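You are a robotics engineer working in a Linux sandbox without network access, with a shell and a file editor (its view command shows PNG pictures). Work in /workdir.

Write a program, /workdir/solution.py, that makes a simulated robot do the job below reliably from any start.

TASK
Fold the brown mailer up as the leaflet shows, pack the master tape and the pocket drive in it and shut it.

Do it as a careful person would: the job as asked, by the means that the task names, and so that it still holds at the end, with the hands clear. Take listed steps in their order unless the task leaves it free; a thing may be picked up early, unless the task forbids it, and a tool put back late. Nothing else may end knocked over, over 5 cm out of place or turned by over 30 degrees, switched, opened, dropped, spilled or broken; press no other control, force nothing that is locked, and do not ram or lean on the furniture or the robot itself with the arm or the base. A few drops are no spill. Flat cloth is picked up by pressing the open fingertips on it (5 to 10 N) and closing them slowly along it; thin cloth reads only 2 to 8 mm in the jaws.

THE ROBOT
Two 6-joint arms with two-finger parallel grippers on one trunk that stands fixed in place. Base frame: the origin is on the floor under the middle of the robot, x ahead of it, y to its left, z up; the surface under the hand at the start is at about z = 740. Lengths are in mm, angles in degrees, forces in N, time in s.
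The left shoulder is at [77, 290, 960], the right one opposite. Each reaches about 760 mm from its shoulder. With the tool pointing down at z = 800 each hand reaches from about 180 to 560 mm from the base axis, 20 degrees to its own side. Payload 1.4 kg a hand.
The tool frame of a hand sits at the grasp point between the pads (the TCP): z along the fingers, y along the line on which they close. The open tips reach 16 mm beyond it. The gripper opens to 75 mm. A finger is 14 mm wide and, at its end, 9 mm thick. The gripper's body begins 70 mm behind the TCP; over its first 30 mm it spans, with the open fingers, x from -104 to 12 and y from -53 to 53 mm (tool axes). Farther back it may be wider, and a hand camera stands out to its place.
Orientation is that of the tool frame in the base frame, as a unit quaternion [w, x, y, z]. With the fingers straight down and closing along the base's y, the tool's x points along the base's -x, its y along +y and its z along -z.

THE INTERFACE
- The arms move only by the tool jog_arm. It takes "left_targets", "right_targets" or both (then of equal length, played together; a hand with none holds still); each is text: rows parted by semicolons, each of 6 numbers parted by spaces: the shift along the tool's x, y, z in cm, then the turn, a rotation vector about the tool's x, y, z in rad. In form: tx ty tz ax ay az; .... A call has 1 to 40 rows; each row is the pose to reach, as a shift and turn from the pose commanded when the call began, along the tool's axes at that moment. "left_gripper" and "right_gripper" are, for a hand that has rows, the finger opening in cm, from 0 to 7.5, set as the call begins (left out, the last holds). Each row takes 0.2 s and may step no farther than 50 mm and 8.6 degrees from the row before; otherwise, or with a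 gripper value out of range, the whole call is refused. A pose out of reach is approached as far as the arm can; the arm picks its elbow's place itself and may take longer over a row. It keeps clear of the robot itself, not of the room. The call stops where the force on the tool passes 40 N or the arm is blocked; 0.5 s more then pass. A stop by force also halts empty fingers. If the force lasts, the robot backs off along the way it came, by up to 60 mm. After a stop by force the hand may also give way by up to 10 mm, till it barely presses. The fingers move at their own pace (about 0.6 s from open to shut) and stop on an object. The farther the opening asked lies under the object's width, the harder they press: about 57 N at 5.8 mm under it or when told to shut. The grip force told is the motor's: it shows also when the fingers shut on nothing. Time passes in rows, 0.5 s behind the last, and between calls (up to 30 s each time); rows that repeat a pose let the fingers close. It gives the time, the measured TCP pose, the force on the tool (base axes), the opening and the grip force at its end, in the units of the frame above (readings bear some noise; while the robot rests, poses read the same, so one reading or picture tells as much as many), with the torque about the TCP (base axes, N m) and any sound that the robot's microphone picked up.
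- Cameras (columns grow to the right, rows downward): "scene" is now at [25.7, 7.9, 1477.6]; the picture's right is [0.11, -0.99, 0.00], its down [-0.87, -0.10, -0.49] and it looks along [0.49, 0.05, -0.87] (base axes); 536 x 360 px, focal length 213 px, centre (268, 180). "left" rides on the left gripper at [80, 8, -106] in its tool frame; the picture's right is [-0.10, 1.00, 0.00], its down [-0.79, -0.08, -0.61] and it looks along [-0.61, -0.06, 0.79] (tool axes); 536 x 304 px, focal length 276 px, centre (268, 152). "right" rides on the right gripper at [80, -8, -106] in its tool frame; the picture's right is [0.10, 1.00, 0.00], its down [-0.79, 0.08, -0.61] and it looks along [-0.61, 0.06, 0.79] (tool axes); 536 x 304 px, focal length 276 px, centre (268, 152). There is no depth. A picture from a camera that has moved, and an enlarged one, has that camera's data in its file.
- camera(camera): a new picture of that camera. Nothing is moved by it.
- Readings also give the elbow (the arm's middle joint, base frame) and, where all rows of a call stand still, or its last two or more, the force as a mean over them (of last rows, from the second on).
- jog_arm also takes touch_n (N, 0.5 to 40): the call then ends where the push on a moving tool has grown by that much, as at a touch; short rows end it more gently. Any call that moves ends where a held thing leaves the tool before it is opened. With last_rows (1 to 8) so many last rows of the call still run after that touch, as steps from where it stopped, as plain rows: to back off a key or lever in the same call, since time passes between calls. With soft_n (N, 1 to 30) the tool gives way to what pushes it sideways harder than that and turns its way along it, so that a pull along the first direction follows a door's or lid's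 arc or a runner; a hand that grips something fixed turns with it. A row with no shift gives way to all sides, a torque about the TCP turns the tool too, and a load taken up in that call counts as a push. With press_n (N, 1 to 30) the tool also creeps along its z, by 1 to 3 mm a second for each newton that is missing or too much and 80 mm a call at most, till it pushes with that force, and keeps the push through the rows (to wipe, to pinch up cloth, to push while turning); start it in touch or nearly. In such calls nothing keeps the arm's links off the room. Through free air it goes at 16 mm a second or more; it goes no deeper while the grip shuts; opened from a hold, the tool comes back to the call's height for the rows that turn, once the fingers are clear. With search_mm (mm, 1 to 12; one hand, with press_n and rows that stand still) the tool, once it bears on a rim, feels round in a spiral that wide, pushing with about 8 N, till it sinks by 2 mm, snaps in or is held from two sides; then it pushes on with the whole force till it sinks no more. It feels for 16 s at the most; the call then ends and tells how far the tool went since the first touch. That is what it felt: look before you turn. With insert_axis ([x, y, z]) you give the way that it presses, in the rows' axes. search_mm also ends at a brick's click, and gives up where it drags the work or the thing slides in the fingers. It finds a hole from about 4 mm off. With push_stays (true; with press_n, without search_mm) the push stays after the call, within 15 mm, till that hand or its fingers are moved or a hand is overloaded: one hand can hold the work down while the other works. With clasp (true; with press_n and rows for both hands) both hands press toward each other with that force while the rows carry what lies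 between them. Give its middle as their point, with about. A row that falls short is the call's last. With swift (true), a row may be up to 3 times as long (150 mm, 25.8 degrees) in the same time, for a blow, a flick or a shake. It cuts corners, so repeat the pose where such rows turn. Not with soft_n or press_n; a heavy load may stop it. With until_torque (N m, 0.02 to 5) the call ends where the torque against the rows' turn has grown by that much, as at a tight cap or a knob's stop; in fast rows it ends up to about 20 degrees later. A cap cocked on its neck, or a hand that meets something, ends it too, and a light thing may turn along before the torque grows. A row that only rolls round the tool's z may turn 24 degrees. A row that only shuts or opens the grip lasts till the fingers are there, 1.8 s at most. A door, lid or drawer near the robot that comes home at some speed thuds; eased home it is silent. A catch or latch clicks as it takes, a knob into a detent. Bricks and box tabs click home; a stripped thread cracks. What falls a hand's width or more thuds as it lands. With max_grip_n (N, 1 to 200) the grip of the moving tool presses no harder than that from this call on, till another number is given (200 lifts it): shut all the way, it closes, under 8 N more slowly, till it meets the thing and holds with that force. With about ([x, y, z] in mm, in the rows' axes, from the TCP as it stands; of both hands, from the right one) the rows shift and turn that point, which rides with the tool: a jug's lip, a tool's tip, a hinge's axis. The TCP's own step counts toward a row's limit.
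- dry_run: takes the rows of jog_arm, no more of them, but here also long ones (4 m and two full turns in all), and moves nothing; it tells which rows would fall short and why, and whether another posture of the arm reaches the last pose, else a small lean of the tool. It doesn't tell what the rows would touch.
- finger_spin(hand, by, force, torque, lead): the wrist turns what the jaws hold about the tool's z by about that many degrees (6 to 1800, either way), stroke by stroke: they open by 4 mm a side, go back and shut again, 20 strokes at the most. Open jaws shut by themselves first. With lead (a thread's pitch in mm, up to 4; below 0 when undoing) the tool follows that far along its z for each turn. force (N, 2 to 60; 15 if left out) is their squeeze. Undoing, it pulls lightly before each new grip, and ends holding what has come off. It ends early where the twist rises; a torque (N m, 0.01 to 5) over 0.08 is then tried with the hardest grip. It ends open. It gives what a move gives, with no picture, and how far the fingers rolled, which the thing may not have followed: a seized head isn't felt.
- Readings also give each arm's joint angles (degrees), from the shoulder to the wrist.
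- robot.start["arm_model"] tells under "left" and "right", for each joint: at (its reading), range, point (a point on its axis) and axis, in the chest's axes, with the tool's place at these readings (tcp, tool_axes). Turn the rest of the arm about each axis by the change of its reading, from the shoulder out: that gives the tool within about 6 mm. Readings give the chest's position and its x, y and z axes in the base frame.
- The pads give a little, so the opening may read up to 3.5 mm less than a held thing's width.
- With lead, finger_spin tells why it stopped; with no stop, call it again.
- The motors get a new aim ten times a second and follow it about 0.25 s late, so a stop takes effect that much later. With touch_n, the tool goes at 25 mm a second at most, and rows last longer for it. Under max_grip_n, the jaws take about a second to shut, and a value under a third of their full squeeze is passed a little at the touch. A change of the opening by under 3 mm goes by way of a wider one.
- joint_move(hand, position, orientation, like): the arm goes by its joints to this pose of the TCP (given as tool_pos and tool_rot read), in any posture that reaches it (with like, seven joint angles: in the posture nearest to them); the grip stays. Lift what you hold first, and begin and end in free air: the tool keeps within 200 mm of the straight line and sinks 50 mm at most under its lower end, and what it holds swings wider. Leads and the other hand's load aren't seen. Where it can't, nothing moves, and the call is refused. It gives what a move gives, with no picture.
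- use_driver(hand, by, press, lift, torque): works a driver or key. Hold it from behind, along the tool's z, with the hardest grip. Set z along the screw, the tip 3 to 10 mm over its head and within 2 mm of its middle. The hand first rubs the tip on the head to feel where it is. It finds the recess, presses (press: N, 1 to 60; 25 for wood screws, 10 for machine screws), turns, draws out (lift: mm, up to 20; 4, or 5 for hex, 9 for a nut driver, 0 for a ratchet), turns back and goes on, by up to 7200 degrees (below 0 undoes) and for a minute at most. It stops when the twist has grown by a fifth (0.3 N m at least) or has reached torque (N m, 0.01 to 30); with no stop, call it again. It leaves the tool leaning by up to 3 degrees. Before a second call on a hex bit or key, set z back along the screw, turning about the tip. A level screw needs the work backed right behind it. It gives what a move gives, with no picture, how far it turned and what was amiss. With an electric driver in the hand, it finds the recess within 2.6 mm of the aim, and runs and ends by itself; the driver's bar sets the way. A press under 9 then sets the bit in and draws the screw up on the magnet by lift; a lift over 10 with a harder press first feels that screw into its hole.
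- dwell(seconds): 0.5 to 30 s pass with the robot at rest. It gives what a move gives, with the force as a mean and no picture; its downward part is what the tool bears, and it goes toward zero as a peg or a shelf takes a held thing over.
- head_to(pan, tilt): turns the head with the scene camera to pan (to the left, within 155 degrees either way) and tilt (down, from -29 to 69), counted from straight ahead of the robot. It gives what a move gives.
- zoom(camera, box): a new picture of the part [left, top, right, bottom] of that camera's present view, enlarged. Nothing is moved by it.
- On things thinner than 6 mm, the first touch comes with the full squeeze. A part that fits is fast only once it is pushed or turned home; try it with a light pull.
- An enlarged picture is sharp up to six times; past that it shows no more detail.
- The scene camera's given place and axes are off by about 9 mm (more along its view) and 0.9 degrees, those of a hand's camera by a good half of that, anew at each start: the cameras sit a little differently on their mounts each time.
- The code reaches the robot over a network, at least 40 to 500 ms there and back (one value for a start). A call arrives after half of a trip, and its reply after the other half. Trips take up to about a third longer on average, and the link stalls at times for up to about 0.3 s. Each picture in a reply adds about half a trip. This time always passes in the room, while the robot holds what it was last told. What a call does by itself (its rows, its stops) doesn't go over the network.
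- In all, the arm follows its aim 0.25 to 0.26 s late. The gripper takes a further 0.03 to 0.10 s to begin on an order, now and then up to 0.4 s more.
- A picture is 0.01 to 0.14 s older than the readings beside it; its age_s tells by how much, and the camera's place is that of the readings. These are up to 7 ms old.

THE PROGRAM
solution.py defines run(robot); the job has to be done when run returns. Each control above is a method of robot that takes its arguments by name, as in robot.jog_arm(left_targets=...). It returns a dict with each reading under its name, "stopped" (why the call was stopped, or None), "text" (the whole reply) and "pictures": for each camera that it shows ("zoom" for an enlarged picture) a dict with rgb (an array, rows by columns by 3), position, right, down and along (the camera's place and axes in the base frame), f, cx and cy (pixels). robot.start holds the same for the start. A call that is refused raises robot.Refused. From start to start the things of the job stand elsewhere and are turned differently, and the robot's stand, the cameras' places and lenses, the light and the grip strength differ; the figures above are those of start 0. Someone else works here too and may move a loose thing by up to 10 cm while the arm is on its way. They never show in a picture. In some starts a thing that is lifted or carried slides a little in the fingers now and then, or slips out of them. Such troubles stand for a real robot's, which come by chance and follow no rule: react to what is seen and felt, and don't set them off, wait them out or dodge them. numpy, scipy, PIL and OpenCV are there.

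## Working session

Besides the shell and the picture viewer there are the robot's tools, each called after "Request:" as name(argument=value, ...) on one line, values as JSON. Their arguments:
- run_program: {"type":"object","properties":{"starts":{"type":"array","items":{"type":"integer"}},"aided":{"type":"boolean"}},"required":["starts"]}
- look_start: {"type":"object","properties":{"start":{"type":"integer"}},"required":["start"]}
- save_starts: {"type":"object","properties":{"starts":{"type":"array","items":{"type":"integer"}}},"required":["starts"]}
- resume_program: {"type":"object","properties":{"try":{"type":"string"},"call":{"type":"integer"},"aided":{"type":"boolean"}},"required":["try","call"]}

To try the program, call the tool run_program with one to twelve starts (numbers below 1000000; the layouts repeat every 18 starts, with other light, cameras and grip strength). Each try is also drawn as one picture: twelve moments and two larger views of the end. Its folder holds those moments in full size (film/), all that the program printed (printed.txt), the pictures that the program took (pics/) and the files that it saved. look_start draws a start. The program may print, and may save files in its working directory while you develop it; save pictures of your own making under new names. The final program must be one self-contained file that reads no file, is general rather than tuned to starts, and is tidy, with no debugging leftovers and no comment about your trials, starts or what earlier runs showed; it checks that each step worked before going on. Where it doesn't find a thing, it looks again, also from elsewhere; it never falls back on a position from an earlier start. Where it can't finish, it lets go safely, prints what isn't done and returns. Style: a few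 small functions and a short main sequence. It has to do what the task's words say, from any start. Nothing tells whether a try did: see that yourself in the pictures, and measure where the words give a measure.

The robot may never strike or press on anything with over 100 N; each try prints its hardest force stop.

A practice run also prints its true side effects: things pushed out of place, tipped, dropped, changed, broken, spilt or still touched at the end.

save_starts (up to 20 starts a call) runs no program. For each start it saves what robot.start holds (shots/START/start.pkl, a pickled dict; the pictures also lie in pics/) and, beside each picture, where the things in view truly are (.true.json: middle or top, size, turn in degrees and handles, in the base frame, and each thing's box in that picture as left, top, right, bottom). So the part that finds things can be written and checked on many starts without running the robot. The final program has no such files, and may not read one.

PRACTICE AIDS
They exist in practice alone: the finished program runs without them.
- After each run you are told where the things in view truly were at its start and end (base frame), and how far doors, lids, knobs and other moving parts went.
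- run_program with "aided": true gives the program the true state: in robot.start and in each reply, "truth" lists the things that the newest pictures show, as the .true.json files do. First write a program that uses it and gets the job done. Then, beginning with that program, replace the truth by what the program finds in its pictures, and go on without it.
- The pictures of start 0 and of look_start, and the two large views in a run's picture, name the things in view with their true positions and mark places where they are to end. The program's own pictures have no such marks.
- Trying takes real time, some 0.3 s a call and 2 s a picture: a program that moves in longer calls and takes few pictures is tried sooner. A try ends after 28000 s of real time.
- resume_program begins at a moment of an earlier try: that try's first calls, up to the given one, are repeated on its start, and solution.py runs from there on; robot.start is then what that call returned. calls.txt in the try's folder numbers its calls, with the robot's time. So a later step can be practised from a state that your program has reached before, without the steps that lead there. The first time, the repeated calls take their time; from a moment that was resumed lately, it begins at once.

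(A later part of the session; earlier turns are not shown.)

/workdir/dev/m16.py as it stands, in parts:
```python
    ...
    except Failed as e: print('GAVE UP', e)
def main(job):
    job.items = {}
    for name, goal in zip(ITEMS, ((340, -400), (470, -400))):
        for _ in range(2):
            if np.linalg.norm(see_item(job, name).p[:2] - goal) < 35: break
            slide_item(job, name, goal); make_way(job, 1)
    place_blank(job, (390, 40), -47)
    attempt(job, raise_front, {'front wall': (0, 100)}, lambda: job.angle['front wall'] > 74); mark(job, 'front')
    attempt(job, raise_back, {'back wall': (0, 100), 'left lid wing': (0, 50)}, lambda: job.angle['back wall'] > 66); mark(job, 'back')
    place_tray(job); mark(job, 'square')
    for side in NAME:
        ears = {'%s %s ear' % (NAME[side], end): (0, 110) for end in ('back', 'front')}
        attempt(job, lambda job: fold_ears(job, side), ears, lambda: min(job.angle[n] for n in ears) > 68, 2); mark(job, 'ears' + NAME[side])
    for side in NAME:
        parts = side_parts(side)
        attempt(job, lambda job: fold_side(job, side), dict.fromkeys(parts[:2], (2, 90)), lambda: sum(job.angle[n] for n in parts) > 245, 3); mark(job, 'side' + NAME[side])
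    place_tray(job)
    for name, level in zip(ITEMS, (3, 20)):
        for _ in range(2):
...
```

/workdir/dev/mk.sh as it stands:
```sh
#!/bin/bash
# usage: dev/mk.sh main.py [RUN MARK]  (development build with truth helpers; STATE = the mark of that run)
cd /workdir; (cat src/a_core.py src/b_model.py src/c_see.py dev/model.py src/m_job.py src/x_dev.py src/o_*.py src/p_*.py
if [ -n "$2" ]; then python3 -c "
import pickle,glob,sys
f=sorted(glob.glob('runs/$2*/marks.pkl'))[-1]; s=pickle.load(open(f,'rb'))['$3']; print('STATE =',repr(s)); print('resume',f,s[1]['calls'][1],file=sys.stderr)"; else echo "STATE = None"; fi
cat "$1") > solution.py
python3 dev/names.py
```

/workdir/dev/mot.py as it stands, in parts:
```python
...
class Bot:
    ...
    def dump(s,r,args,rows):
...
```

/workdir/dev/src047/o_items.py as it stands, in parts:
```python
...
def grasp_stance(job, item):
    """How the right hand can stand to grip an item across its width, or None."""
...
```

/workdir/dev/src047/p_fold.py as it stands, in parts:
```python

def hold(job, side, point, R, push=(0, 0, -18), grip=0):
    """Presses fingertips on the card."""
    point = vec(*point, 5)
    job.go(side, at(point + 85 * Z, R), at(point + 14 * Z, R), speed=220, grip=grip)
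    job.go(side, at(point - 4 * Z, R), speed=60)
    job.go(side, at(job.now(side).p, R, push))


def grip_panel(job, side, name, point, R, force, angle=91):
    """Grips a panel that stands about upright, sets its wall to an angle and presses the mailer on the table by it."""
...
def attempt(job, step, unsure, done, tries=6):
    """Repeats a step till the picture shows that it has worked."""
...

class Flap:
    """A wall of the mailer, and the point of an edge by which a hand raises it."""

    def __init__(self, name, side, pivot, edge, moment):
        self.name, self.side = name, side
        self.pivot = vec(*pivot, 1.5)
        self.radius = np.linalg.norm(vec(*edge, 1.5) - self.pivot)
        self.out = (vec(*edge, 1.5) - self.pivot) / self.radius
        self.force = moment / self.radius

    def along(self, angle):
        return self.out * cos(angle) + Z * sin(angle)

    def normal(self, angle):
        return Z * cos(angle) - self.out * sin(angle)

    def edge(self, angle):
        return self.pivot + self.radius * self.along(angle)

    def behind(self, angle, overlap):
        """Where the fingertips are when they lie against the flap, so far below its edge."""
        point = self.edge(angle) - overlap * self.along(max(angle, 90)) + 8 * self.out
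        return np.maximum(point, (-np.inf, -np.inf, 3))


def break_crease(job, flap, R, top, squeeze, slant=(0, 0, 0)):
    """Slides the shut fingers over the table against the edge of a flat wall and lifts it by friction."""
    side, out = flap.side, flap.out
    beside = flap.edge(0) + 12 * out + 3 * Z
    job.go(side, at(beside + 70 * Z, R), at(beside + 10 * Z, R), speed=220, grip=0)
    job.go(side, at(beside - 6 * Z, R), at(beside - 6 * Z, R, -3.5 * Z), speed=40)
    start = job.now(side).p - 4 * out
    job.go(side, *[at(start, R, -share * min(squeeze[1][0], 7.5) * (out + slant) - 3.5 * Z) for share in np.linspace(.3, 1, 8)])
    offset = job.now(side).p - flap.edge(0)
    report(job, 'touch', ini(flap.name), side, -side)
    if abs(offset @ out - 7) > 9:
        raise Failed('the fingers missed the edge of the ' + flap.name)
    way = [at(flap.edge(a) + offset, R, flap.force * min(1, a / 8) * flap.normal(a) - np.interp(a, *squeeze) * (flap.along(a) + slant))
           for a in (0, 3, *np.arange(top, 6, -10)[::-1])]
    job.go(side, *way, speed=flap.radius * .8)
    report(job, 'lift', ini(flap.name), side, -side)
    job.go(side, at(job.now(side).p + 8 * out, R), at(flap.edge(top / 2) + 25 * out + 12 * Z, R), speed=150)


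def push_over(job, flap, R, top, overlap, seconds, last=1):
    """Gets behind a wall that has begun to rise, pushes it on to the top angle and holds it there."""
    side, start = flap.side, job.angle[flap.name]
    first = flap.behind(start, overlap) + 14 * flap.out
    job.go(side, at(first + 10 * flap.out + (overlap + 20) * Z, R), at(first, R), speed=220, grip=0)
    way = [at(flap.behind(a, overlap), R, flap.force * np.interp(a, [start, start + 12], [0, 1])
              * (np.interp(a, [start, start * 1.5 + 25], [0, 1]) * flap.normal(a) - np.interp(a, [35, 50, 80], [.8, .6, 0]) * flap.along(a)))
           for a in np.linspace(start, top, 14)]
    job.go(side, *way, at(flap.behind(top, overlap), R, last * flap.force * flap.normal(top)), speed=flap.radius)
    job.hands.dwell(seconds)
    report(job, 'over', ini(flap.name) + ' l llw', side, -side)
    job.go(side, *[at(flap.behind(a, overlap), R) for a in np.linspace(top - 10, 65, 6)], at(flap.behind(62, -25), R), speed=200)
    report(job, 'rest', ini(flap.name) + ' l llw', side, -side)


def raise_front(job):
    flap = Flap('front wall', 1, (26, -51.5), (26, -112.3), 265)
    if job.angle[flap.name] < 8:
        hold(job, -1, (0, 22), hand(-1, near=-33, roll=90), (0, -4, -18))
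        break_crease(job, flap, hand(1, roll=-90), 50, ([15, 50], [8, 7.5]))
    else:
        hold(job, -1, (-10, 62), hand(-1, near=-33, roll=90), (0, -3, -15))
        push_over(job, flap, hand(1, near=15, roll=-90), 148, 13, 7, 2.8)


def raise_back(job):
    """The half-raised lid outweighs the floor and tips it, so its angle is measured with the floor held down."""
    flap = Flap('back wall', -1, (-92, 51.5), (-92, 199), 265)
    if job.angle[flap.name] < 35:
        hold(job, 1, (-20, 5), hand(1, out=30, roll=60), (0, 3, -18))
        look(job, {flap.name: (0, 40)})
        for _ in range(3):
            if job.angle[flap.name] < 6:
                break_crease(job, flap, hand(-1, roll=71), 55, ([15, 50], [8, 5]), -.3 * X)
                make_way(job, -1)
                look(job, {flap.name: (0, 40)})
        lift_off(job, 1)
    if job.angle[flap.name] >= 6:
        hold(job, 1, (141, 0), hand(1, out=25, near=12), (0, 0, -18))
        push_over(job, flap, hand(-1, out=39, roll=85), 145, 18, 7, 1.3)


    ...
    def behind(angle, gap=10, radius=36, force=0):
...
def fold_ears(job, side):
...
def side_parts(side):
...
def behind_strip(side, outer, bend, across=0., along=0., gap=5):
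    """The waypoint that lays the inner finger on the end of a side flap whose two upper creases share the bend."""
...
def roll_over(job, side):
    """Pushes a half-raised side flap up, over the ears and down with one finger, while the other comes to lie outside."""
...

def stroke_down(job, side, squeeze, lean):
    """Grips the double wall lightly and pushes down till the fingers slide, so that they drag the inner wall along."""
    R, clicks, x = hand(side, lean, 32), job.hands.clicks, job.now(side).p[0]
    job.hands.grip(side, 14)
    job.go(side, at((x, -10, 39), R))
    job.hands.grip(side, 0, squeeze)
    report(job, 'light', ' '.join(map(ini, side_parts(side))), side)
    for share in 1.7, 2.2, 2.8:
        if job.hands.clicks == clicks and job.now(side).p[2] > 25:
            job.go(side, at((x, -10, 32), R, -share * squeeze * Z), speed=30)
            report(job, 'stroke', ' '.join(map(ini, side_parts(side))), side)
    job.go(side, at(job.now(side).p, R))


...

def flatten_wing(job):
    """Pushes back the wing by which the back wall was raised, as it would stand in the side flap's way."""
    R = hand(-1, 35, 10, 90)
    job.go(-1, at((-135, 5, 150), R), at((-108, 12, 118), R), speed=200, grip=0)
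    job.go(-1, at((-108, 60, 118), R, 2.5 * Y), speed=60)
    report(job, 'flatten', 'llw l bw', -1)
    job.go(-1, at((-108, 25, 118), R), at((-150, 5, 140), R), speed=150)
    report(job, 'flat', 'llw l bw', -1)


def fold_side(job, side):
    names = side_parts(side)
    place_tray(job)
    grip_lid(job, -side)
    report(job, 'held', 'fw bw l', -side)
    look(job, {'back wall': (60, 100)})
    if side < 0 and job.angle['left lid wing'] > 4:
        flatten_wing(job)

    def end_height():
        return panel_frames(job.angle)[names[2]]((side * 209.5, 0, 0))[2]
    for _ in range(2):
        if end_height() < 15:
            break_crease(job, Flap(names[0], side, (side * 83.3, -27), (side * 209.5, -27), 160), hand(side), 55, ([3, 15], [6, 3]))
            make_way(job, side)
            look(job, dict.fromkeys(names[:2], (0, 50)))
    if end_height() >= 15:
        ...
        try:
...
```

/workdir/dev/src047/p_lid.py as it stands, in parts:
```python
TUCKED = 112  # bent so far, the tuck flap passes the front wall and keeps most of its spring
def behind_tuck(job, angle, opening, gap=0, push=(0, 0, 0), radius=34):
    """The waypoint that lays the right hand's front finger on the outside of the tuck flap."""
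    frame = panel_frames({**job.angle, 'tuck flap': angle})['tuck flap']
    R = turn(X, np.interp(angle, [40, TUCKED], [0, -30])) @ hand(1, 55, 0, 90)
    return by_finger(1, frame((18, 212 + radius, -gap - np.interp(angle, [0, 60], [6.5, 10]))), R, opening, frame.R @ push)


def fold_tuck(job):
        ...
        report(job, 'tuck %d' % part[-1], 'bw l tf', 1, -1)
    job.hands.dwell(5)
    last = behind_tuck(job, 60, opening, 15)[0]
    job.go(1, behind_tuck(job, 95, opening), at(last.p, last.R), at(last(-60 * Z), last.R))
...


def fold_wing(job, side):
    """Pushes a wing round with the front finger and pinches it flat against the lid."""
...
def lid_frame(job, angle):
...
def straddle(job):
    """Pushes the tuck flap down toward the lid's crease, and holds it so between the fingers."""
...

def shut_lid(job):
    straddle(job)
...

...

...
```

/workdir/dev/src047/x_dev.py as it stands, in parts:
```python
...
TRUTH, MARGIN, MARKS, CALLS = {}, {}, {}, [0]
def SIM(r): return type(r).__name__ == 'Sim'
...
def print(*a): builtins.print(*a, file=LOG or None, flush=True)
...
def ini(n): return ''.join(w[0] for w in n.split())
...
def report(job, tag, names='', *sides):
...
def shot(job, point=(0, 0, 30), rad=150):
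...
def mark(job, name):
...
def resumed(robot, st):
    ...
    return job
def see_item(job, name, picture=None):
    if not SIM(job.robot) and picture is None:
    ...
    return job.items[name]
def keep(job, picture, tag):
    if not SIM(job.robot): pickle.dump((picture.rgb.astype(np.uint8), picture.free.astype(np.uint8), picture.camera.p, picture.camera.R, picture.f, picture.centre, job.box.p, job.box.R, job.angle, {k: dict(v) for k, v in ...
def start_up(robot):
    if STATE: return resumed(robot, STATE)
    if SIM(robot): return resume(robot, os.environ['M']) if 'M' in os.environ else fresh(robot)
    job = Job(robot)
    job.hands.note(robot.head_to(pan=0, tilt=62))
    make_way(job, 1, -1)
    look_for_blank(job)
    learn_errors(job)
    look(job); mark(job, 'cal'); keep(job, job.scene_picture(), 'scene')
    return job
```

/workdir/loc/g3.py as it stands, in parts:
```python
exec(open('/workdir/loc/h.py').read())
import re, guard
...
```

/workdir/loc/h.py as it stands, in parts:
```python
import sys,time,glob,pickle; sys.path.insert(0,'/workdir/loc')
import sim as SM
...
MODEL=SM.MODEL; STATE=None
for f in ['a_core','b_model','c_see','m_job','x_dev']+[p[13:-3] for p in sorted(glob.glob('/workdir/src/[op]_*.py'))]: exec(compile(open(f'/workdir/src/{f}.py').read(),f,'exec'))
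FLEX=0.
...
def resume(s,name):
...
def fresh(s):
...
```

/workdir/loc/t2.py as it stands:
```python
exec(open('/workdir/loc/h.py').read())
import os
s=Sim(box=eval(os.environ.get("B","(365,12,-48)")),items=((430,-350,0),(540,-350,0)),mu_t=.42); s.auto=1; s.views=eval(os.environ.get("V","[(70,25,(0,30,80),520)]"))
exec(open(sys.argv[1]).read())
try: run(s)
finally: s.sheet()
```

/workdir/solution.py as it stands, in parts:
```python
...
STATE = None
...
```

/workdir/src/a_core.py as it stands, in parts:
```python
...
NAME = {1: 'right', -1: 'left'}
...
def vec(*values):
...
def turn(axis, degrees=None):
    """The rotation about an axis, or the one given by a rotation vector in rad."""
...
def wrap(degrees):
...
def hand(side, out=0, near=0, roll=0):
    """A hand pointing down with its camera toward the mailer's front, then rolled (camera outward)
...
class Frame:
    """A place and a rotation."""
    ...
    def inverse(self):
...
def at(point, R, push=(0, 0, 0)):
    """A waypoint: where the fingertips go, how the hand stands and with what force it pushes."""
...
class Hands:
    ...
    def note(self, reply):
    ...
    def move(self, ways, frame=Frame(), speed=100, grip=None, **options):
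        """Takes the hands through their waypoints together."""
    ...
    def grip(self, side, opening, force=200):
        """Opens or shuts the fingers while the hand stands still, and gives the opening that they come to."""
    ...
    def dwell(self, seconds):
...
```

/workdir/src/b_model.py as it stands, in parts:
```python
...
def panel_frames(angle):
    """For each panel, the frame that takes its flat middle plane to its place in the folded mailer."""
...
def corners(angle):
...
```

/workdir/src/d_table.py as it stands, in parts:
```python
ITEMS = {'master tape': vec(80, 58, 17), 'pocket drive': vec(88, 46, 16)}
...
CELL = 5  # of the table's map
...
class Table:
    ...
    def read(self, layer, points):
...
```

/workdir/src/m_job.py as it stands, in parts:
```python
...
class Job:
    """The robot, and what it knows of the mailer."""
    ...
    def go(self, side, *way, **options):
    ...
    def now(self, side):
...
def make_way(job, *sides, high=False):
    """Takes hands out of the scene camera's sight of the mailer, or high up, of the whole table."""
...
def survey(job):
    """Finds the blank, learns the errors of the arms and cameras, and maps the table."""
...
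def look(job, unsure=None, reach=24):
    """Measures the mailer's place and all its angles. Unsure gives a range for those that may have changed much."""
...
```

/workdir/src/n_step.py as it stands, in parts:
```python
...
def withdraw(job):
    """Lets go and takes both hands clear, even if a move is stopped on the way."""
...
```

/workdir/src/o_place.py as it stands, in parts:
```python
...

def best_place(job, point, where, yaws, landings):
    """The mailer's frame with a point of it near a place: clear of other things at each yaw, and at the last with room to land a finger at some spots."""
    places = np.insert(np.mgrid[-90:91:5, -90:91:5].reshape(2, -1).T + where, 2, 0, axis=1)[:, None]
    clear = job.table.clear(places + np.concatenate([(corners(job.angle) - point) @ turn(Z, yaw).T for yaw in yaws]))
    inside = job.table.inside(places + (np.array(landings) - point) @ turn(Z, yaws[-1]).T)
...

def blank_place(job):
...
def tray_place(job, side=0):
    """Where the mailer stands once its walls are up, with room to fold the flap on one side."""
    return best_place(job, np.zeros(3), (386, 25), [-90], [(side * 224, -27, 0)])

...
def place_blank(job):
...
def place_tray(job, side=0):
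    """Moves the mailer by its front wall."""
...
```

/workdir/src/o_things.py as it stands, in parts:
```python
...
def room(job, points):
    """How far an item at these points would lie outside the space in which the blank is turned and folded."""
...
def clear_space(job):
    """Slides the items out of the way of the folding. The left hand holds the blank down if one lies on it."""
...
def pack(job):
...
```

```bash
cd /workdir; python3 - <<'E'
import re
s=open('src/p_fold.py').read()
a=s.index('def hold(job'); b=s.index('class Flap')
s=s[:a]+s[b:]
s=s.replace("beside = flap.edge(0) + 12 * out + 3 * Z","beside = flap.edge(0) + 14 * out + 3 * Z")
s=s.replace("start = job.now(side).p - 4 * out","start = job.now(side).p - 6 * out")
a=s.index('def push_over'); b=s.index('def raise_front')
s=s[:a]+'''def push_over(job, flap, stance, top, overlap, last):
    """Gets behind a wall that has begun to rise, pushes it on to the top angle and holds it there. Stance gives the hand's rotation at each angle."""
    side, start = flap.side, job.angle[flap.name]
    first = flap.behind(start, overlap) + 14 * flap.out
    job.go(side, at(first + 10 * flap.out + (overlap + 20) * Z, stance(start)), at(first, stance(start)), speed=220, grip=0)
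    way = [at(flap.behind(a, overlap), stance(a), flap.force * np.interp(a, [start, start + 12], [0, 1])
              * (np.interp(a, [start, start * 1.5 + 25], [0, 1]) * flap.normal(a) - np.interp(a, [35, 50, 80], [.8, .6, 0]) * flap.along(a)))
           for a in np.linspace(start, top, 14)]
    job.go(side, *way, at(flap.behind(top, overlap), stance(top), last * flap.force * flap.normal(top)), speed=flap.radius)
    job.hands.dwell(7)
    report(job, 'over', ini(flap.name) + ' l llw', side, -side)
    job.go(side, *[at(flap.behind(a, overlap), stance(a)) for a in np.linspace(top - 10, 65, 6)], at(flap.behind(62, -25), stance(62)), speed=200)
    report(job, 'rest', ini(flap.name) + ' l llw', side, -side)


'''+s[b:]
s=s.replace("push_over(job, flap, hand(1, near=15, roll=-90), 148, 13, 7, 2.8)","push_over(job, flap, lambda angle: hand(1, near=15, roll=-90), 148, 13, 2.8)")
s=s.replace("push_over(job, flap, hand(-1, out=39, roll=85), 145, 18, 7, 1.3)","push_over(job, flap, lambda angle: hand(-1, np.interp(angle, [105, 145], [39, 15]), roll=85), 145, 18, 1.3)")
a=s.index('def stroke_down'); b=s.index('def flatten_wing')
s=s[:a]+'''def stroke_down(job, side, lean):
    """Grips the double wall, pushes down and eases the grip till the fingers slide, so that they drag the inner wall along."""
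    R, clicks, x = hand(side, lean, 32), job.hands.clicks, job.now(side).p[0]
    job.hands.grip(side, 14)
    job.go(side, at((x, -10, 36), R))
    job.hands.grip(side, 0, 20)
    job.go(side, at((x, -10, 36), R, -20 * Z), speed=30)
    start = job.now(side).p[2]
    report(job, 'loaded', ' '.join(map(ini, side_parts(side))), side)
    for squeeze in 14, 11, 9, 7.5, 6, 4.5:
        if job.hands.clicks == clicks and job.now(side).p[2] > start - 8:
            job.hands.grip(side, 0, squeeze)
            report(job, 'ease %g' % squeeze, ' '.join(map(ini, side_parts(side))), side)
    job.go(side, at(job.now(side).p, R))


def stroke_old(job, side, squeeze, lean):
    R, clicks, x = hand(side, lean, 32), job.hands.clicks, job.now(side).p[0]
    job.hands.grip(side, 14)
    job.go(side, at((x, -10, 39), R))
    job.hands.grip(side, 0, squeeze)
    for share in 1.7, 2.2, 2.8:
        if job.hands.clicks == clicks and job.now(side).p[2] > 25:
            job.go(side, at((x, -10, 32), R, -share * squeeze * Z), speed=30)
            report(job, 'stroke', ' '.join(map(ini, side_parts(side))), side)
    job.go(side, at(job.now(side).p, R))


def latch(job, side):
    """Squeezes the double wall shut, and strokes the inner wall down till its tab clicks into the slot."""
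    names = ' '.join(map(ini, side_parts(side))) + ' fw bw'
    R, clicks = hand(side, 0, 32), job.hands.clicks
    job.go(side, *[at((side * 84, -10, 26), R, -6 * Z)] * 2, grip=46)
    job.go(side, at((side * 79, -10, job.now(side).p[2]), R))
    report(job, 'deep', names, side)
    for squeeze, lean in (0, 0), (0, 2), (0, -2), (6, 0), (7, 2), (6, -2), (8.5, 1), (5, 4), (8, -1):
        if job.hands.clicks == clicks and job.hands.grip(side, 0) > 11:
            report(job, 'jam', names, side)
            job.go(side, at(job.now(side).p, R, 4 * Z), at(job.now(side).p, R))
        report(job, 'shut', names, side)
        if job.hands.clicks > clicks:
            break
        stroke_old(job, side, squeeze, lean) if squeeze else stroke_down(job, side, lean)


'''+s[b:]
a=s.index('def fold_side')
s=s[:a]+'''def raise_side(job, side):
    """Lifts a side flap off the table, and tells whether a finger fits under its end."""
    names = side_parts(side)

    def risen():
        return panel_frames(job.angle)[names[2]]((side * 209.5, 0, 0))[2] >= 15
    for _ in range(3):
        if not risen():
            break_crease(job, Flap(names[0], side, (side * 83.3, -27), (side * 209.5, -27), 160), hand(side), 55, ([3, 15], [6, 3]))
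            make_way(job, side)
            look(job, dict.fromkeys(names[:2], (0, 50)))
    return risen()


def fold_side(job, side):
    """One hand holds the mailer by its lid while the other rolls a side flap over the ears."""
    place_tray(job, side)
    grip_panel(job, -side, 'lid', (-side * 57, 50, 91), hand(-side, 55, 1, 90), 15)
    report(job, 'held', 'fw bw l', -side)
    look(job, {'back wall': (60, 100), 'left lid wing': (-24, 48)} if side < 0 else {'back wall': (60, 100)})
    if side < 0 and job.angle['left lid wing'] > 4:
        flatten_wing(job)
        make_way(job, -1)
        look(job, {'left lid wing': (-24, 48)})
    if raise_side(job, side):
        roll_over(job, side)
        clicks = job.hands.clicks
        try:
            latch(job, side)
        finally:
            job.hands.grip(side, 40)
            if job.hands.clicks == clicks:  # a loose inner wall would hook the finger
                job.go(side, *(behind_strip(side, *step) for step in ((90, 150), (90, 130), (80, 110), (60, 100), (45, 90, 0, 0, 25))), speed=60, grip=62)
                report(job, 'backed', ' '.join(map(ini, side_parts(side))), side)


def fold_walls(job):
    attempt(job, 'raise the front wall', raise_front, lambda: job.angle['front wall'] > 74, {'front wall': (0, 100)}, 7)
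    attempt(job, 'raise the back wall', raise_back, lambda: job.angle['back wall'] > 66, {'back wall': (0, 100), 'left lid wing': (0, 50)})
    mark(job, 'back')
    place_tray(job)
    for side in NAME:
        ears = ['%s %s ear' % (NAME[side], end) for end in ('back', 'front')]
        attempt(job, 'fold the %s ears' % NAME[side], lambda job: fold_ears(job, side), lambda: min(job.angle[ear] for ear in ears) > 68,
                {'back wall': (56, 100), **dict.fromkeys(ears, (0, 110))}, 3)
    mark(job, 'ears')
    for side in NAME:
        parts = side_parts(side)
        attempt(job, 'fold the %s wall' % NAME[side], lambda job: fold_side(job, side), lambda: sum(job.angle[part] for part in parts) > 245,
                {'back wall': (56, 100), **dict.fromkeys(parts[:2], (2, 90))})
    mark(job, 'tray')
'''
open('src/p_fold.py','w').write(s)

s=open('src/p_lid.py').read()
s=s.replace("""    R = turn(X, np.interp(angle, [40, TUCKED], [0, -30])) @ hand(1, 55, 0, 90)""","""    R = turn(X, job.angle['lid'] * (job.angle['lid'] > 12) + np.interp(angle, [40, TUCKED], [0, -30])) @ hand(1, 55, 0, 90)""")
s=s.replace('''    job.hands.dwell(5)
    last = behind_tuck(job, 60''','''    job.hands.dwell(5)
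    last = behind_tuck(job, 60''')
a=s.index('def shut_lid')
s=s[:a]+'''def swing_lid(job):
    """Carries the lid round till the tuck flap's end is behind the front wall. Gives the point of the lid that the back finger lies on."""
    straddle(job)
    start = job.angle['lid']
    grasp = lid_frame(job, start).inverse() @ job.now(1)

    def on_lid(angle):
        """The force that shuts the lid and neither tips nor slides the mailer."""
        return lid_frame(job, angle).R @ vec(0, -min(7, 2.6 / np.tan(np.radians(max(angle, 1)))), 2.6)
    job.go(1, at(job.now(1).p, job.now(1).R, on_lid(start) * (start > 12) - 7 * Z * (start <= 12)))
    report(job, 'free', 'bw l tf llw rlw', 1)
    for a, b in ((8, 24), (32, 48), (52, 58), (62, 70)):
        if b > start:
            job.go(1, *[(lid_frame(job, a) @ grasp, on_lid(a)) for a in np.linspace(max(a, start), b, 3)], speed=50)
        report(job, 'lid %d' % b, 'fw bw l tf llw rlw', 1)
    return grasp((0, -22, -4))


def shut_lid(job):
    """Swings the lid over and presses it home, while the other hand sets the front wall upright."""
    spot, opening = swing_lid(job), 48

    def press(angle, slant, force):
        R = turn(X, slant) @ hand(1, 50, 0, 90)
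        return at(lid_frame(job, angle)(spot) + R @ (0, opening / 2 + 4, 4), R, force * lid_frame(job, angle).R @ Z)
    job.go(1, press(72, 15, 2.6), press(76, 0, 3), speed=40, grip=opening)
    report(job, 'let go', 'fw bw l tf llw rlw', 1)
    job.go(1, press(84, -5, 5), press(92, -10, 11), speed=40)
    report(job, 'home', 'fw bw l tf llw rlw', 1)
    R = hand(-1, 45, 20, 90)
    job.go(-1, at((-75, -100, 90), R), at((-45, -76, 48), R), speed=200, grip=0)
    job.go(-1, at((-45, -62, 48), R, 3.5 * Y), speed=40)
    job.hands.dwell(10)
    report(job, 'upright', 'fw bw l tf llw rlw', 1, -1)
    job.go(-1, at((-45, -80, 48), R), at((-75, -100, 90), R))
    job.go(1, press(90, -10, 0), at(press(90, -10, 0)[0].p + 70 * Z, press(90, -10, 0)[0].R), speed=40)
    job.angle.update({'back wall': 91, 'tuck flap': 88})
    report(job, 'shut', 'fw bw l tf llw rlw', 1)


def close_up_lid(job):
    place_tray(job)
    attempt(job, 'fold the tuck flap', fold_tuck, lambda: job.angle['tuck flap'] > 20, {'tuck flap': (-20, 80)}, 3)
    job.angle['tuck flap'] = 62  # seen almost edge on, it can't be measured well
    mark(job, 'tuck')
    for side in NAME:
        wing = NAME[side] + ' lid wing'
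        attempt(job, 'fold the ' + wing, lambda job: fold_wing(job, side), lambda: job.angle[wing] > 84, {wing: (0, 120)}, 4)
    mark(job, 'wings')
    place_tray(job)
    attempt(job, 'shut the lid', shut_lid, lambda: job.angle['lid'] > 84, {'lid': (0, 96)}, 3)
'''
open('src/p_lid.py','w').write(s)

s=open('src/x_dev.py').read()
a=s.index('def see_item(job'); b=s.index('def keep(job')
s=s[:a]+'''def saw(job, picture, name, score, item):
    t = TRUTH.get(name); s = 'saw       #%d %s %.2f %s %.0f' % (CALLS[0], name, score, item.p, item.yaw)
    if t: s += ' err %s %.0f tilt %s%s' % (item.p[:2] - t['centre'][:2], wrap(2 * (item.yaw - t['yaw'])) / 2, t['tilt'], '?' if 'old' in t else '')
    print(s); keep(job, picture, 'item')
'''+s[b:]
a=s.index('def start_up')
s=s[:a]+'''def start_up(robot):
    if STATE: return resumed(robot, STATE)
    if SIM(robot): return resume(robot, os.environ['M']) if 'M' in os.environ else fresh(robot)
    job = Job(robot)
    survey(job)
    look(job); keep(job, job.scene, 'scene')
    pickle.dump(vars(job.table), open('table.pkl', 'wb'))
    return job
def run(robot):
    job = None
    try: job = start_up(robot); main(job); print('DONE')
    except (Failed, robot.Refused) as e:
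        print('GAVE UP', type(e).__name__, e)
        if job: withdraw(job)
'''
open('src/x_dev.py','w').write(s)
open('dev/m17.py','w').write('''def main(job):
    clear_space(job)
    place_blank(job)
    mark(job, 'placed')
    fold_walls(job)
    place_tray(job)
    pack(job)
    mark(job, 'packed')
    close_up_lid(job)
    job.hands.dwell(10); look(job); report(job, 'end', 'fw bw l tf llw rlw'); shot(job, rad=110)
''')
s=open('dev/mk.sh').read()
s=s.replace("src/c_see.py dev/model.py src/m_job.py src/x_dev.py","src/c_see.py src/d_table.py dev/model.py src/m_job.py src/x_dev.py src/n_step.py")
open('dev/mk.sh','w').write(s)
s=open('loc/h.py').read()
s=s.replace("['a_core','b_model','c_see','m_job','x_dev']","['a_core','b_model','c_see','d_table','m_job','x_dev','n_step']")
s+='''class FakeTable(Table):
    def __init__(self, front=float(os.environ.get('FRONT', 200))):
        self.points = vec(450, 0, 740) + np.insert(np.mgrid[-700:701:CELL, -700:701:CELL], 2, 0, axis=0).T
        x, y = self.points[..., 0], self.points[..., 1]
        self.edge = np.float32(np.minimum(x - front, np.minimum(y + 470, 450 - y))); self.taken = (x > front + 450) & (np.abs(y) < 130) | (y < -515)
_jinit = Job.__init__
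def _j(self, robot): _jinit(self, robot); self.table = FakeTable()
Job.__init__ = _j
def _true_item(job, name):
    job.hands.note(job.robot.dwell(.1)); t = TRUTH[name]; return Frame(vec(*t['centre']) - ITEMS[name] * Z / 2, turn(Z, t['yaw']))
def see_items(job, names):
    make_way(job, 1, high=True); make_way(job, 1)
    for name in names: job.items[name] = _true_item(job, name)
def find_item(picture, name, near, reach, labelled=True):
    item = _true_item(JOB[0], name); return (.8 if np.linalg.norm((item.p - near)[:2]) < reach * 1.2 else .2), item
JOB = [None]
def _j2(self, robot): _j(self, robot); JOB[0] = self
Job.__init__ = _j2
Job.close_up = lambda job, *a: None
'''
s=s.replace("import sys,time,glob,pickle;","import sys,time,glob,pickle,os;")
open('loc/h.py','w').write(s)
E
dev/mk.sh dev/m17.py; python3 dev/e4.py z 2>&1 | tail -22
```

```text
undefined: none
start102 034m 0.75 [0 0] 0 | 041m 0.78 [ 0 -2] 0 | 043p 0.79 [ 0 -2] -0 | 050m 0.55 [46  6] 176 | 050p 0.01 [ -82 -131] -70 0.2533082962036133
_start12 034m 0.74 [2 0] 0 | 041m 0.79 [2 0] 0 | 043p 0.80 [0 1] -0 | 050m 0.57 [46 12] 177 | 050p 0.04 [-68  34] 10 | 337m 0.79 [2 2] 0 | 337p 0.05 [-102   74] 58 | 339mH 0.76 [-2 -2] 0 | 339pH 0.64 [-6 -2] 2 | 352m 0.67 [0 0] 0 | 354p 0.01 [ -78 -121] -61 | 356pH 0.74 [-4 -2] 2 | 369m 0.44 [-4  0] 2 | 369p 0.62 [ 0 -2] 2 0.294370174407959
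_start30 034m 0.77 [0 0] 0 | 041m 0.79 [0 0] 0 | 043p 0.80 [0 1] -0 | 050m 0.32 [ 10 -14] -16 | 050p 0.01 [ -66 -127] -62 | 279m 0.79 [-2  0] 0 | 279p 0.04 [-84 -60] 82 | 281mH 0.76 [-2 -2] 0 | 294m 0.65 [0 0] -0 | 296p 0.01 [ -74 -124] -62 | 298pH 0.71 [-2 -4] 0 | 311m 0.46 [-2  0] -0 | 311p 0.60 [0 0] -0 0.2221226692199707
_start48 034m 0.76 [0 0] 0 | 041m 0.78 [2 0] 0 | 043p 0.80 [0 0] -0 | 050m 0.52 [48  6] 178 | 050p 0.01 [ -78 -132] -70 | 344m 0.78 [0 0] 0 | 344p 0.05 [-104   68] 52 | 346mH 0.75 [-2 -2] -2 | 359m 0.66 [0 0] 0 | 361p 0.01 [ -82 -124] -66 | 363pH 0.72 [-4 -2] 0 | 376m 0.44 [-4 -4] 2 | 376p 0.62 [-2  0] 0 0.22055411338806152
_start66 034m 0.74 [0 0] 0 | 041m 0.79 [0 0] 0 | 043p 0.81 [0 0] -0 | 050m 0.54 [46  6] 179 | 050p 0.01 [ -78 -130] -62 | 279m 0.78 [0 0] 0 | 279p 0.04 [-64 -38] -38 | 281mH 0.73 [-2 -4] -2 | 294m 0.66 [0 0] -0 | 296p 0.01 [ -78 -130] -62 | 298pH 0.62 [14  0] 179 | 311m 0.46 [-6 -2] -0 | 311p 0.60 [-2  0] 2 0.1818225383758545
_start84 034m 0.78 [0 0] 0 | 034p 0.02 [-88  96] -14 | 041m 0.80 [0 0] -0 | 043p 0.80 [-2 -1] -0 | 050m 0.61 [42 10] -179 | 050p 0.04 [-80  30] 9 | 233m 0.80 [-2  0] -0 | 233p 0.05 [-62 -40] -38 | 235mH 0.73 [-4 -2] -0 | 248m 0.70 [0 1] 0 | 250p 0.01 [ -82 -136] -60 | 252pH 0.72 [-4 -2] -1 | 265m 0.47 [-4  0] 2 | 265p 0.62 [0 0] -2 0.26668691635131836
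```

```bash
cd /workdir; cat > loc/a4.py <<'E'
def main(job):
    make_way(job, *NAME, high=True); report(job, 'high', '', 1, -1)
    for view in HAND_VIEWS:
        job.hands.move({1: [view]}, Frame((380, 0, job.box.p[2]), turn(Z, -90)), speed=220, grip=75); report(job, 'view', '', 1)
    make_way(job, *NAME); report(job, 'low', '', 1, -1)
    print(blank_place(job).p, tray_place(job).p, tray_place(job, 1).p, tray_place(job, -1).p)
    clear_space(job)
    place_blank(job)
    attempt(job, 'raise the front wall', raise_front, lambda: job.angle['front wall'] > 74, {'front wall': (0, 100)}, 7)
    attempt(job, 'raise the back wall', raise_back, lambda: job.angle['back wall'] > 66, {'back wall': (0, 100), 'left lid wing': (0, 50)})
    place_tray(job)
E
(FRONT=120 B="(330,12,-60)" timeout 560 python3 loc/t2.py loc/a4.py > /tmp/l1.txt 2>&1 &) ; cat > loc/a5.py <<'E'
def main(job):
    job.angle.update({n: TRUTH[n]['now'] for n in job.angle if n in TRUTH})
    look(job)
    attempt(job, 'shut the lid', shut_lid, lambda: job.angle['lid'] > 84, {'lid': (0, 96)}, 1)
E
M=wings timeout 500 python3 loc/t2.py loc/a5.py 2>&1 | cut -c1-300; sleep 100; cut -c1-260 /tmp/l1.txt
```

```text
look      #140 fit 1.00 box [382.1  22.8 740. ] -88.0 err [0. 0.] 0.0 tilt 0 fw=86(86) bw=85(85) tf=67(67) rfe=90(90) rbe=90(90) rlw=91(91) row=90(90) rwt=90(90) riw=90(90) lfe=90(90) lbe=90(90) llw=96(96) low=90(90) lwt=90(90) liw=90(90)
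push 83   #142 t=228 box [382  23 742] -88/0 bw=84 l=2 tf=95 R [ 18.3  64.8 159.9] F [-0.1  0.2 -4.5] op 54.1 NEAR R.f|tf
push 108  #143 t=229 box [382  23 742] -88/0 bw=85 l=5 tf=110 R [ 18.1  58.1 146.8] F [-1.1  0.7 -5.5] op 54.1 NEAR R.f|tf
straddle  #144 t=231 box [382  23 742] -88/0 bw=84 l=4 tf=116 R [ 17.8  55.2 148.6] F [-1.2  1.3 -6. ] op 36.2 NEAR R.f|tf
free      #145 t=232 box [382  23 742] -88/0 bw=84 l=4 tf=116 llw=95 rlw=91 R [ 17.8  55.  148.4] F [ 0.  0. -7.] op 36.2 NEAR R.f|tf
lid 24    #146 t=233 box [382  22 742] -88/0 fw=86 bw=91 l=29 tf=113 llw=95 rlw=91 R [ 19.2   1.6 130. ] F [ 0.9  1.9 -5. ] op 36.3 NEAR R.f|l R.f|tf
lid 48    #147 t=235 box [383  21 742] -88/0 fw=86 bw=91 l=51 tf=109 llw=95 rlw=91 R [ 20.2 -21.9 107.6] F [ 0.2  1.7 -2.7] op 36.3 NEAR R.f|l R.f|tf
lid 58    #148 t=237 box [385  21 742] -87/0 fw=86 bw=91 l=60 tf=104 llw=95 rlw=91 R [ 20.7 -28.5  96.5] F [-1.2  2.2 -3.3] op 36.2 NEAR R.f|l R.f|tf
lid 70    #149 t=238 box [388  22 742] -87/0 fw=84 bw=91 l=70 tf=100 llw=95 rlw=91 R [ 20.6 -32.9  82.1] F [-1.6  2.5 -3.1] op 36.1 NEAR R.f|fw R.f|l R.f|tf
let go    #150 t=241 box [386  22 742] -87/0 fw=84 bw=89 l=65 tf=98 llw=95 rlw=91 R [ 19.3 -33.5 100.3] F [-0.9 -2.4 -3.1] op 48.1 NEAR R.f|fw R.f|l R.f|tf
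home      #151 t=242 box [381  15 742] -87/0 fw=84 bw=91 l=92 tf=88 llw=95 rlw=91 R [ 26.9 -48.7  70.4] F [-0.3 -1.8 -7.7] op 47.9 NEAR R.f|l
upright   #154 t=248 box [383  14 742] -89/0 fw=91 bw=89 l=93 tf=86 llw=95 rlw=91 R [ 27.1 -45.8  70.3] F [-0.3 -2.  -7.6] op 48.0 L [-44.2 -58.6  52.6] F [ 2.9  4.7 -4.1] op -0.0 NEAR L.f|fw L.f|tf R.f|l
shut      #156 t=252 box [383  14 742] -89/0 fw=89 bw=90 l=93 tf=87 llw=95 rlw=91 R [ 19.1 -48.8 148.7] F [ 1.4 -0.3  2. ] op 48.0 NEAR L.f|fw L.f|tf R.f|l
look      #161 fit 1.00 box [383.3  14.3 740. ] -89.1 err [0. 0.] 0.0 tilt 0 fw=89(89) bw=90(90) l=92(92) tf=87(87) rfe=90(90) rbe=90(90) rlw=91(91) row=90(90) rwt=90(90) riw=90(90) lfe=90(90) lbe=90(90) llw=95(95) low=90(90) lwt=90(90) liw=90(90)
DONE
look      #1 fit 1.00 box [330.  12. 740.] -60.0 err [0. 0.] 0.0 tilt 0 
high      #4 t=5 box [330  12 742] -60/0  R [ 257.6 -125.7  329.8] F [-0.   0.3  0. ] op 75.0 L [-216.8  148.2  329.8] F [0.3 0.1 0. ] op 75.0
view      #5 t=9 box [330  12 742] -60/0  R [ 297.6 -169.2  192.2] F [ 0.4 -0.5 -1.1] op 75.0
view      #6 t=14 box [330  12 742] -60/0  R [191.2   2.2 171.4] F [ 0.2  0.7 -1.2] op 75.0
view      #7 t=17 box [330  12 742] -60/0  R [280.  -35.1 169.1] F [-0.   0.2  0.3] op 75.0
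low       #8 t=19 box [330  12 742] -60/0  R [ 235.6 -154.7  189.2] F [-0.3 -0.2  0.5] op 75.0 L [-232.9  111.2  189.8] F [ 0.  -0.2  0.4] op 75.0
[337.1  19.3 740. ] [296.  25. 740.] [296.  25. 740.] [296.  25. 740.]
dragged   #15 t=30 box [338  19 742] -47/0  R [104.9 -27.2   7.4] F [ 0.1  2.4 -6.2] op -0.0 L [-81.1 143.9   7.4] F [-2.6 -0.5 -5.2] op -0.0 NEAR L.f|llw R.f|row
look      #18 fit 1.00 box [337.6  18.6 740. ] -47.4 err [0. 0.] 0.0 tilt 0 
touch     #24 t=48 box [338  19 742] -47/0 fw=-0 R [  28.8 -120.4    0.1] F [-0.   7.2 -3.3] op -0.0 L [ 0.5 26.   7.3] F [ -0.1  -3.9 -17.8] op -0.0 GUARD 18 Rcam/body NEAR L.f|llw R.camera|plate:5 R.f|fw R.f|row
lift      #25 t=50 box [338  19 742] -47/0 fw=41 R [  29.8 -104.7   41.3] F [0.6 8.1 0. ] op -0.0 L [ 0.6 26.4  7.3] F [ -0.   -4.  -17.9] op -0.0 NEAR R.camera|plate:7 R.f|fw
look      #29 fit 1.00 box [338.3  18.8 740. ] -47.0 err [0. 0.] 0.0 tilt 0 fw=12(12)
over      #35 t=73 box [349  30 742] -46/0 fw=138 l=0 llw=0 R [26.4 -6.8 34. ] F [  0.1   5.8 -11.2] op -0.0 L [-9.3 69.   7.2] F [  0.1  -3.6 -15.2] op -0.0 GUARD -11 Rcam/body NEAR L.f|bw R.body|plate:23 R.camera|plate:-8 R.f|fw R.stalk|plate:10
rest      #36 t=76 box [350  30 742] -46/0 fw=83 l=0 llw=0 R [ 24.8 -89.5  75.8] F [ 0.6 -1.4  3.7] op -0.0 L [-9.2 68.9  7.2] F [  0.1  -3.5 -15.2] op -0.0 NEAR L.f|bw R.f|fw
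look      #39 fit 1.00 box [349.5  29.7 740. ] -46.0 err [0. 0.] 0.0 tilt 0 fw=83(83)
look      #43 fit 1.00 box [349.6  29.7 740. ] -46.0 err [0. 0.] 0.0 tilt 0 fw=83(83)
touch     #46 t=95 box [350  30 742] -46/0 bw=0 L [-89.9 208.    0.2] F [ 1.8 -7.1 -3.5] op -0.0 R [-15.7   7.    7.9] F [ -0.1   2.8 -17.8] op -0.0 LIMIT {'left': (11, [19.0, 64.0, 43.0, 88.0, 62.0, -33.0])} NEAR L.f|bw L.f|llw
lift      #47 t=98 box [350  30 742] -46/0 bw=2 L [-82.4 125.9 114. ] F [-0.1 -0.6  0.4] op -0.0 R [-15.4   7.6   7.9] F [ -0.1   2.8 -17.8] op -0.0 NEAR L.f|l L.f|llw L.f|tf
look      #50 fit 1.00 box [350.   29.8 740. ] -45.9 err [0. 0.] 0.0 tilt 0 fw=82(82)
touch     #53 t=108 box [350  30 742] -46/0 bw=2 L [-89.9 208.1   0.2] F [ 1.8 -7.1 -3.5] op -0.0 R [-15.4   8.7   7.8] F [ -0.1   2.8 -17.7] op -0.0 NEAR L.f|llw
lift      #54 t=111 box [350  30 742] -46/0 bw=49 L [-90.3 153.1 114.3] F [ 1.9 -5.7  0.3] op -0.0 R [-15.3   9.    7.8] F [ -0.1   2.7 -17.7] op -0.0 NEAR L.f|l L.f|llw L.f|tf
look      #57 fit 1.00 box [350.1  29.8 740. ] -45.9 err [0. 0.] 0.0 tilt 0 fw=82(82) bw=4(4)
touch     #60 t=120 box [350  30 742] -46/0 bw=4 L [-90.  208.1   0.2] F [ 1.8 -7.1 -3.5] op -0.0 R [-15.2  10.4   7.8] F [ -0.1   2.7 -17.6] op -0.0 NEAR L.f|l L.f|llw L.f|tf
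lift      #61 t=123 box [350  30 742] -46/0 bw=51 L [-91.6 151.  113.5] F [ 2.  -5.3  0.7] op -0.0 R [-15.1  10.7   7.8] F [ -0.2   2.6 -17.6] op -0.0 NEAR L.f|l L.f|llw L.f|tf
look      #64 fit 1.00 box [350.2  29.8 740. ] -45.9 err [0. 0.] 0.0 tilt 0 fw=82(82) bw=6(6)
look      #68 fit 1.00 box [350.5  30.1 740. ] -45.9 err [0. 0.] 0.0 tilt 5 fw=82(82) bw=6(6)
look      #72 fit 1.00 box [350.2  29.8 740. ] -45.9 err [0. 0.] 0.0 tilt 0 fw=82(82) bw=7(7)
over      #79 t=154 box [349  28 742] -45/0 bw=136 l=15 llw=3 L [-84.  -46.1  79.2] F [-0.8 -1.1 -2.7] op -0.0 R [138.4   1.7   7.5] F [ -0.1   0.1 -18. ] op -0.0 GUARD 24 Lcam/body NEAR L.f|l L.f|llw L.f|tf R.body|rlw:3 R.camera|rfe:11 R.f|row R.f|rwt
rest      #80 t=156 box [349  28 742] -45/0 bw=80 l=2 llw=1 L [-92.2 126.9 152.1] F [-2.  -0.4  3.2] op -0.0 R [138.5   1.6   7.5] F [ -0.1   0.1 -18. ] op -0.0 NEAR L.f|llw R.body|rlw:4 R.f|row R.f|rwt
look      #83 fit 1.00 box [349.1  28.2 740. ] -45.2 err [0. 0.] 0.0 tilt 0 fw=81(81) bw=80(80)
carried   #89 t=170 box [387  21 742] -90/0  L [-22.4 -50.8  39.1] F [ 0.  -0.5  0.3] op 2.9 NEAR L.f|fw R.body|rlw:13 R.f|row R.f|rwt
look      #95 fit 1.00 box [386.8  21.1 740. ] -90.0 err [0. 0.] 0.0 tilt 0 fw=83(83) bw=70(70)
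DONE
```

```bash
cd /workdir; ls shots | tr '\n' ' '; for f in e7 e8 e9 e10; do echo "== $f"; cat dev/$f.py | cut -c1-220 | head -30; done; cat dev/ev.py | cut -c1-200
```

```text
0 1 10 11 12 13 14 15 16 17 2 3 30 4 48 5 6 66 7 8 9 == e7
def run(robot):
    b=Bot(robot)
    B=rot(Z,np.radians(4.4)); o=np.array([436,99,740.])
    W=lambda x,y,z: o+B@[x,y,z]
    RL=frame(B@[0,-0.9,-1],-X)
    RR=frame(B@[0,0,-1],-X)
    T=lambda y,z,R=RR: tip(W(-45,y,z),R,7)
    P=tip(W(-45,-15,4),RL)
    b.jgo('left',*tip(W(-45,-15,50),RL),0); b.go('left',[tip(W(-45,-15,10),RL),P,P,load(b,'left',P,[0,0,-22])],step=15); st(b,'left'); print(force(b,'left'))
    b.jgo('right',*T(-128,30),0)
    b.go('right',[T(-128,-2),T(-128,-2),T(-112,-2),load(b,'right',T(-108,2),B@[0,7,-1])],step=15); b.cam('scene')
    def rep(tag):
        p,R=b.pose('right'); F=B.T@force(b,'right'); th=np.radians(b.truth['front wall']['now']+b.truth['brown mailer']['tilt'])
        print(tag,'finger',B.T@(p+R@[0,7,16]-o),'F',F,'M %.0f'%(61*(F[1]*np.sin(th)+F[2]*np.cos(th))),'L',B.T@force(b,'left'),angles(b)[:62])
    rep(0)
    def at(a,Ft=4,Fr=7):
        r=np.radians(a); e=np.array([0,-np.cos(r),np.sin(r)]); n=np.array([0,np.sin(r),np.cos(r)])
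        c=np.array([0,-49,1.5])+e*59
        return load(b,'right',T(c[1],c[2]),B@(n*Ft-e*Fr))
    for a,Ft in ((3,2),(8,4),(15,4),(25,4),(35,4),(50,4),(65,4),(80,4),(90,4)):
        b.go('right',[at(a,Ft,7 if a<60 else 3)],step=8); rep(a)
        if a in (35,65,90): hzoom(b,'right',b.pose('right')[0],1.5)
    for Ft in (2,0): b.go('right',[at(80,Ft,1)],step=8); rep(Ft)
    b.go('right',[T(-125,50)],step=15); rep('away')
    b.note(robot.dwell(seconds=3)); rep('away')
    b.zoom_at(W(0,-60,0),105)
== e8
def run(robot):
    b=Bot(robot)
    B=rot(Z,np.radians(4.4)); o=np.array([436,99,740.])
    W=lambda x,y,z: o+B@[x,y,z]
    RL=frame(B@[0,-0.9,-1],-X)
    RR=frame(B@[0,0.3,-1],-X)
    T=lambda y,z,R=RR: tip(W(-45,y,z),R,0)
    b.cmd['left']=load(b,'left',tip(W(-45,-15,4),RL),[0,0,-22])
    P=tip(W(-45,30,4),RL)
    b.go('left',[tip(W(-45,-15,4),RL),tip(W(-45,-15,15),RL),tip(W(-45,30,15),RL),P,P,load(b,'left',P,[0,0,-22])],step=30)
    def rep(tag):
        p,R=b.pose('right'); F=B.T@force(b,'right'); th=np.radians(b.truth['front wall']['now']+b.truth['brown mailer']['tilt'])
        f=B.T@(p+R@[0,0,16]-o)
        print(tag,'finger',f,'F',F,'M %.0f'%(F[1]*(f[2]-3)-F[2]*(f[1]+49)),angles(b)[:62])
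    def at(a,Ft=4):
        r=np.radians(a); e=np.array([0,-np.cos(r),np.sin(r)]); n=np.array([0,np.sin(r),np.cos(r)])
        c=np.array([0,-49,3])+e*46-n*7
        return load(b,'right',T(c[1],c[2]),B@(n*Ft))
    b.go('right',[T(-115,30),at(45,0)]); b.cam('scene')
    for a in (60,75,90): b.go('right',[at(a,(a-45)/12)],step=12); rep(a)
    for a in (110,130,150,172):
        b.go('right',[at(a-15),at(a)],step=12); rep(a)
        b.go('right',[at(a-20,2)],step=12); rep('half')
        b.go('right',[at(x,0) for x in np.linspace(a-30,a/2-5,4)],step=20); rep('back')
        if a<170: b.go('right',[at(x,2) for x in np.linspace(a/2+10,a-10,4)],step=20)
    b.note(robot.dwell(seconds=10)); rep('later')
    b.zoom_at(W(0,-60,0),105)
== e9
def run(robot):
    b=Bot(robot)
    B=rot(Z,np.radians(4.4)); o=np.array([436,97,740.])
    W=lambda x,y,z: o+B@[x,y,z]
    RL=frame(B@[0,-0.9,-1],-X)
    b.cmd['left']=load(b,'left',tip(W(-45,32,4),RL),[0,0,-22])
    RR=frame(B@[0,0.15,-1],-X)
    def rep(tag):
        p,R=b.pose('right'); F=B.T@force(b,'right')
        f=B.T@(p+R@[0,0,16]-o)
        print(tag,'finger',f,'F',F,angles(b)[:80])
    b.go('right',[tip(W(-45,-110,45),RR)]); rep('free')
    def at(a,Ft=2):
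        r=np.radians(a); e=np.array([-np.cos(r),np.sin(r),0]); n=np.array([np.sin(r),np.cos(r),0])
        c=np.array([-79,-56,25])+e*32-n*8
        return load(b,'right',tip(W(*c),RR),B@(n*Ft))
    b.go('right',[tip(W(-115,-100,25),RR)]); b.cam('scene')
    for a in (-10,20,50,90):
        b.go('right',[at(a-15),at(a)],step=12); rep(a)
    b.zoom_at(W(0,-60,0),125)
    b.go('right',[at(60,0),at(30,0),at(0,0)],step=20); rep('back')
    b.go('right',[at(30,0),at(60),at(90),at(120)],step=20); rep(120)
    b.go('right',[at(140)],step=20); rep(140)
    b.zoom_at(W(0,-60,0),125)
    b.go('right',[at(110,0),at(80,0),at(50,0),at(20,0)],step=20); rep('back')
== e10
def run(robot):
    b=Bot(robot)
    RR=frame(-Z,-X); 
    b.jgo('right',[330,-40,850],RR,0)
    RL=frame(-Y,-X)
    b.jgo('left',[330,120,850],RL,0)
    b.go('left',[b.cmd['left']]*2)
    st(b,'right'); st(b,'left')
    p0,R0=b.cmd['left']
    rows='; '.join('0 0 %.2f 0 0 0'%(d/10) for d in range(100,160,2))
    t=time.time()
    r=robot.dry_run(left_targets=rows); print(r['text'],time.time()-t); print([k for k in r])
    r=robot.dry_run(left_targets='0 0 16 0 0 0'); print(r['text'])
    b.cam('left'); hzoom(b,'left',[330,-40,890],1.5)
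    b.zoom_at([330,0,880],130)
import time
import sys,glob,pickle,os,time,numpy as np
def say(*a): pass
def looked(*a): pass
def report(*a): pass
for f in ('a_core','b_model','c_see','m_job'): exec(open(f'/workdir/src/{f}.py').read())
np.set_printoptions(precision=1,suppress=True,linewidth=200)
def ini(n): return ''.join(w[0] for w in n.split())
def load(f):
    rgb,free,p,R,fo,c,bp,bR,angle,truth=pickle.load(open(f,'rb'))
    pic=Picture(dict(rgb=rgb,right=R[:,0],down=R[:,1],along=R[:,2],position=p,f=fo,cx=c[0]+.5,cy=c[1]+.5)); pic.free=np.float32(free)
    job=Job.__new__(Job); job.box=Frame(bp,bR); job.angle=dict(angle)
    return job,pic,truth
def draw(job,pic):
    frames=pic.seen(job.panels()); im=np.uint8(pic.rgb[...,::-1]).copy()
    for u,v in Edges(pic,frames).pixels(frames): im[int(round(v))%360,int(round(u))%536]=(0,255,0)
    return im
```

```bash
cd /workdir; python3 - <<'E'
s=open('src/o_place.py').read()
s=s.replace('''def best_place(job, point, where, yaws, landings):
    """The mailer's frame with a point of it near a place: clear of other things at each yaw, and at the last with room to land a finger at some spots."""''','''def best_place(job, point, where, yaws, landings, angle=None):
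    """The mailer's frame with a point of it near a place: clear of other things at each yaw, and at the last with room to land a finger at some spots."""''')
s=s.replace("(corners(job.angle) - point) @ turn(Z, yaw).T","(corners(angle or {}) - point) @ turn(Z, yaw).T")
s=s.replace("return best_place(job, np.zeros(3), (386, 25), [-90], [(side * 224, -27, 0)])","return best_place(job, np.zeros(3), (386, 25), [-90], [(side * 224, -27, 0)], {'front wall': 90, 'back wall': 66})")
open('src/o_place.py','w').write(s)
open('dev/m18.py','w').write('''def main(job):
    print('places', blank_place(job).p, tray_place(job).p, tray_place(job, 1).p, tray_place(job, -1).p)
    clear_space(job)
    place_blank(job)
    see_items(job, ITEMS); print('room', [room(job, i.p[None]) for i in job.items.values()], [grasp_stance(job, i) is not None for i in job.items.values()])
    attempt(job, 'raise the front wall', raise_front, lambda: job.angle['front wall'] > 74, {'front wall': (0, 100)}, 7)
    attempt(job, 'raise the back wall', raise_back, lambda: job.angle['back wall'] > 66, {'back wall': (0, 100), 'left lid wing': (0, 50)})
    place_tray(job)
''')
E
dev/mk.sh dev/m18.py
```

```text
undefined: none
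```

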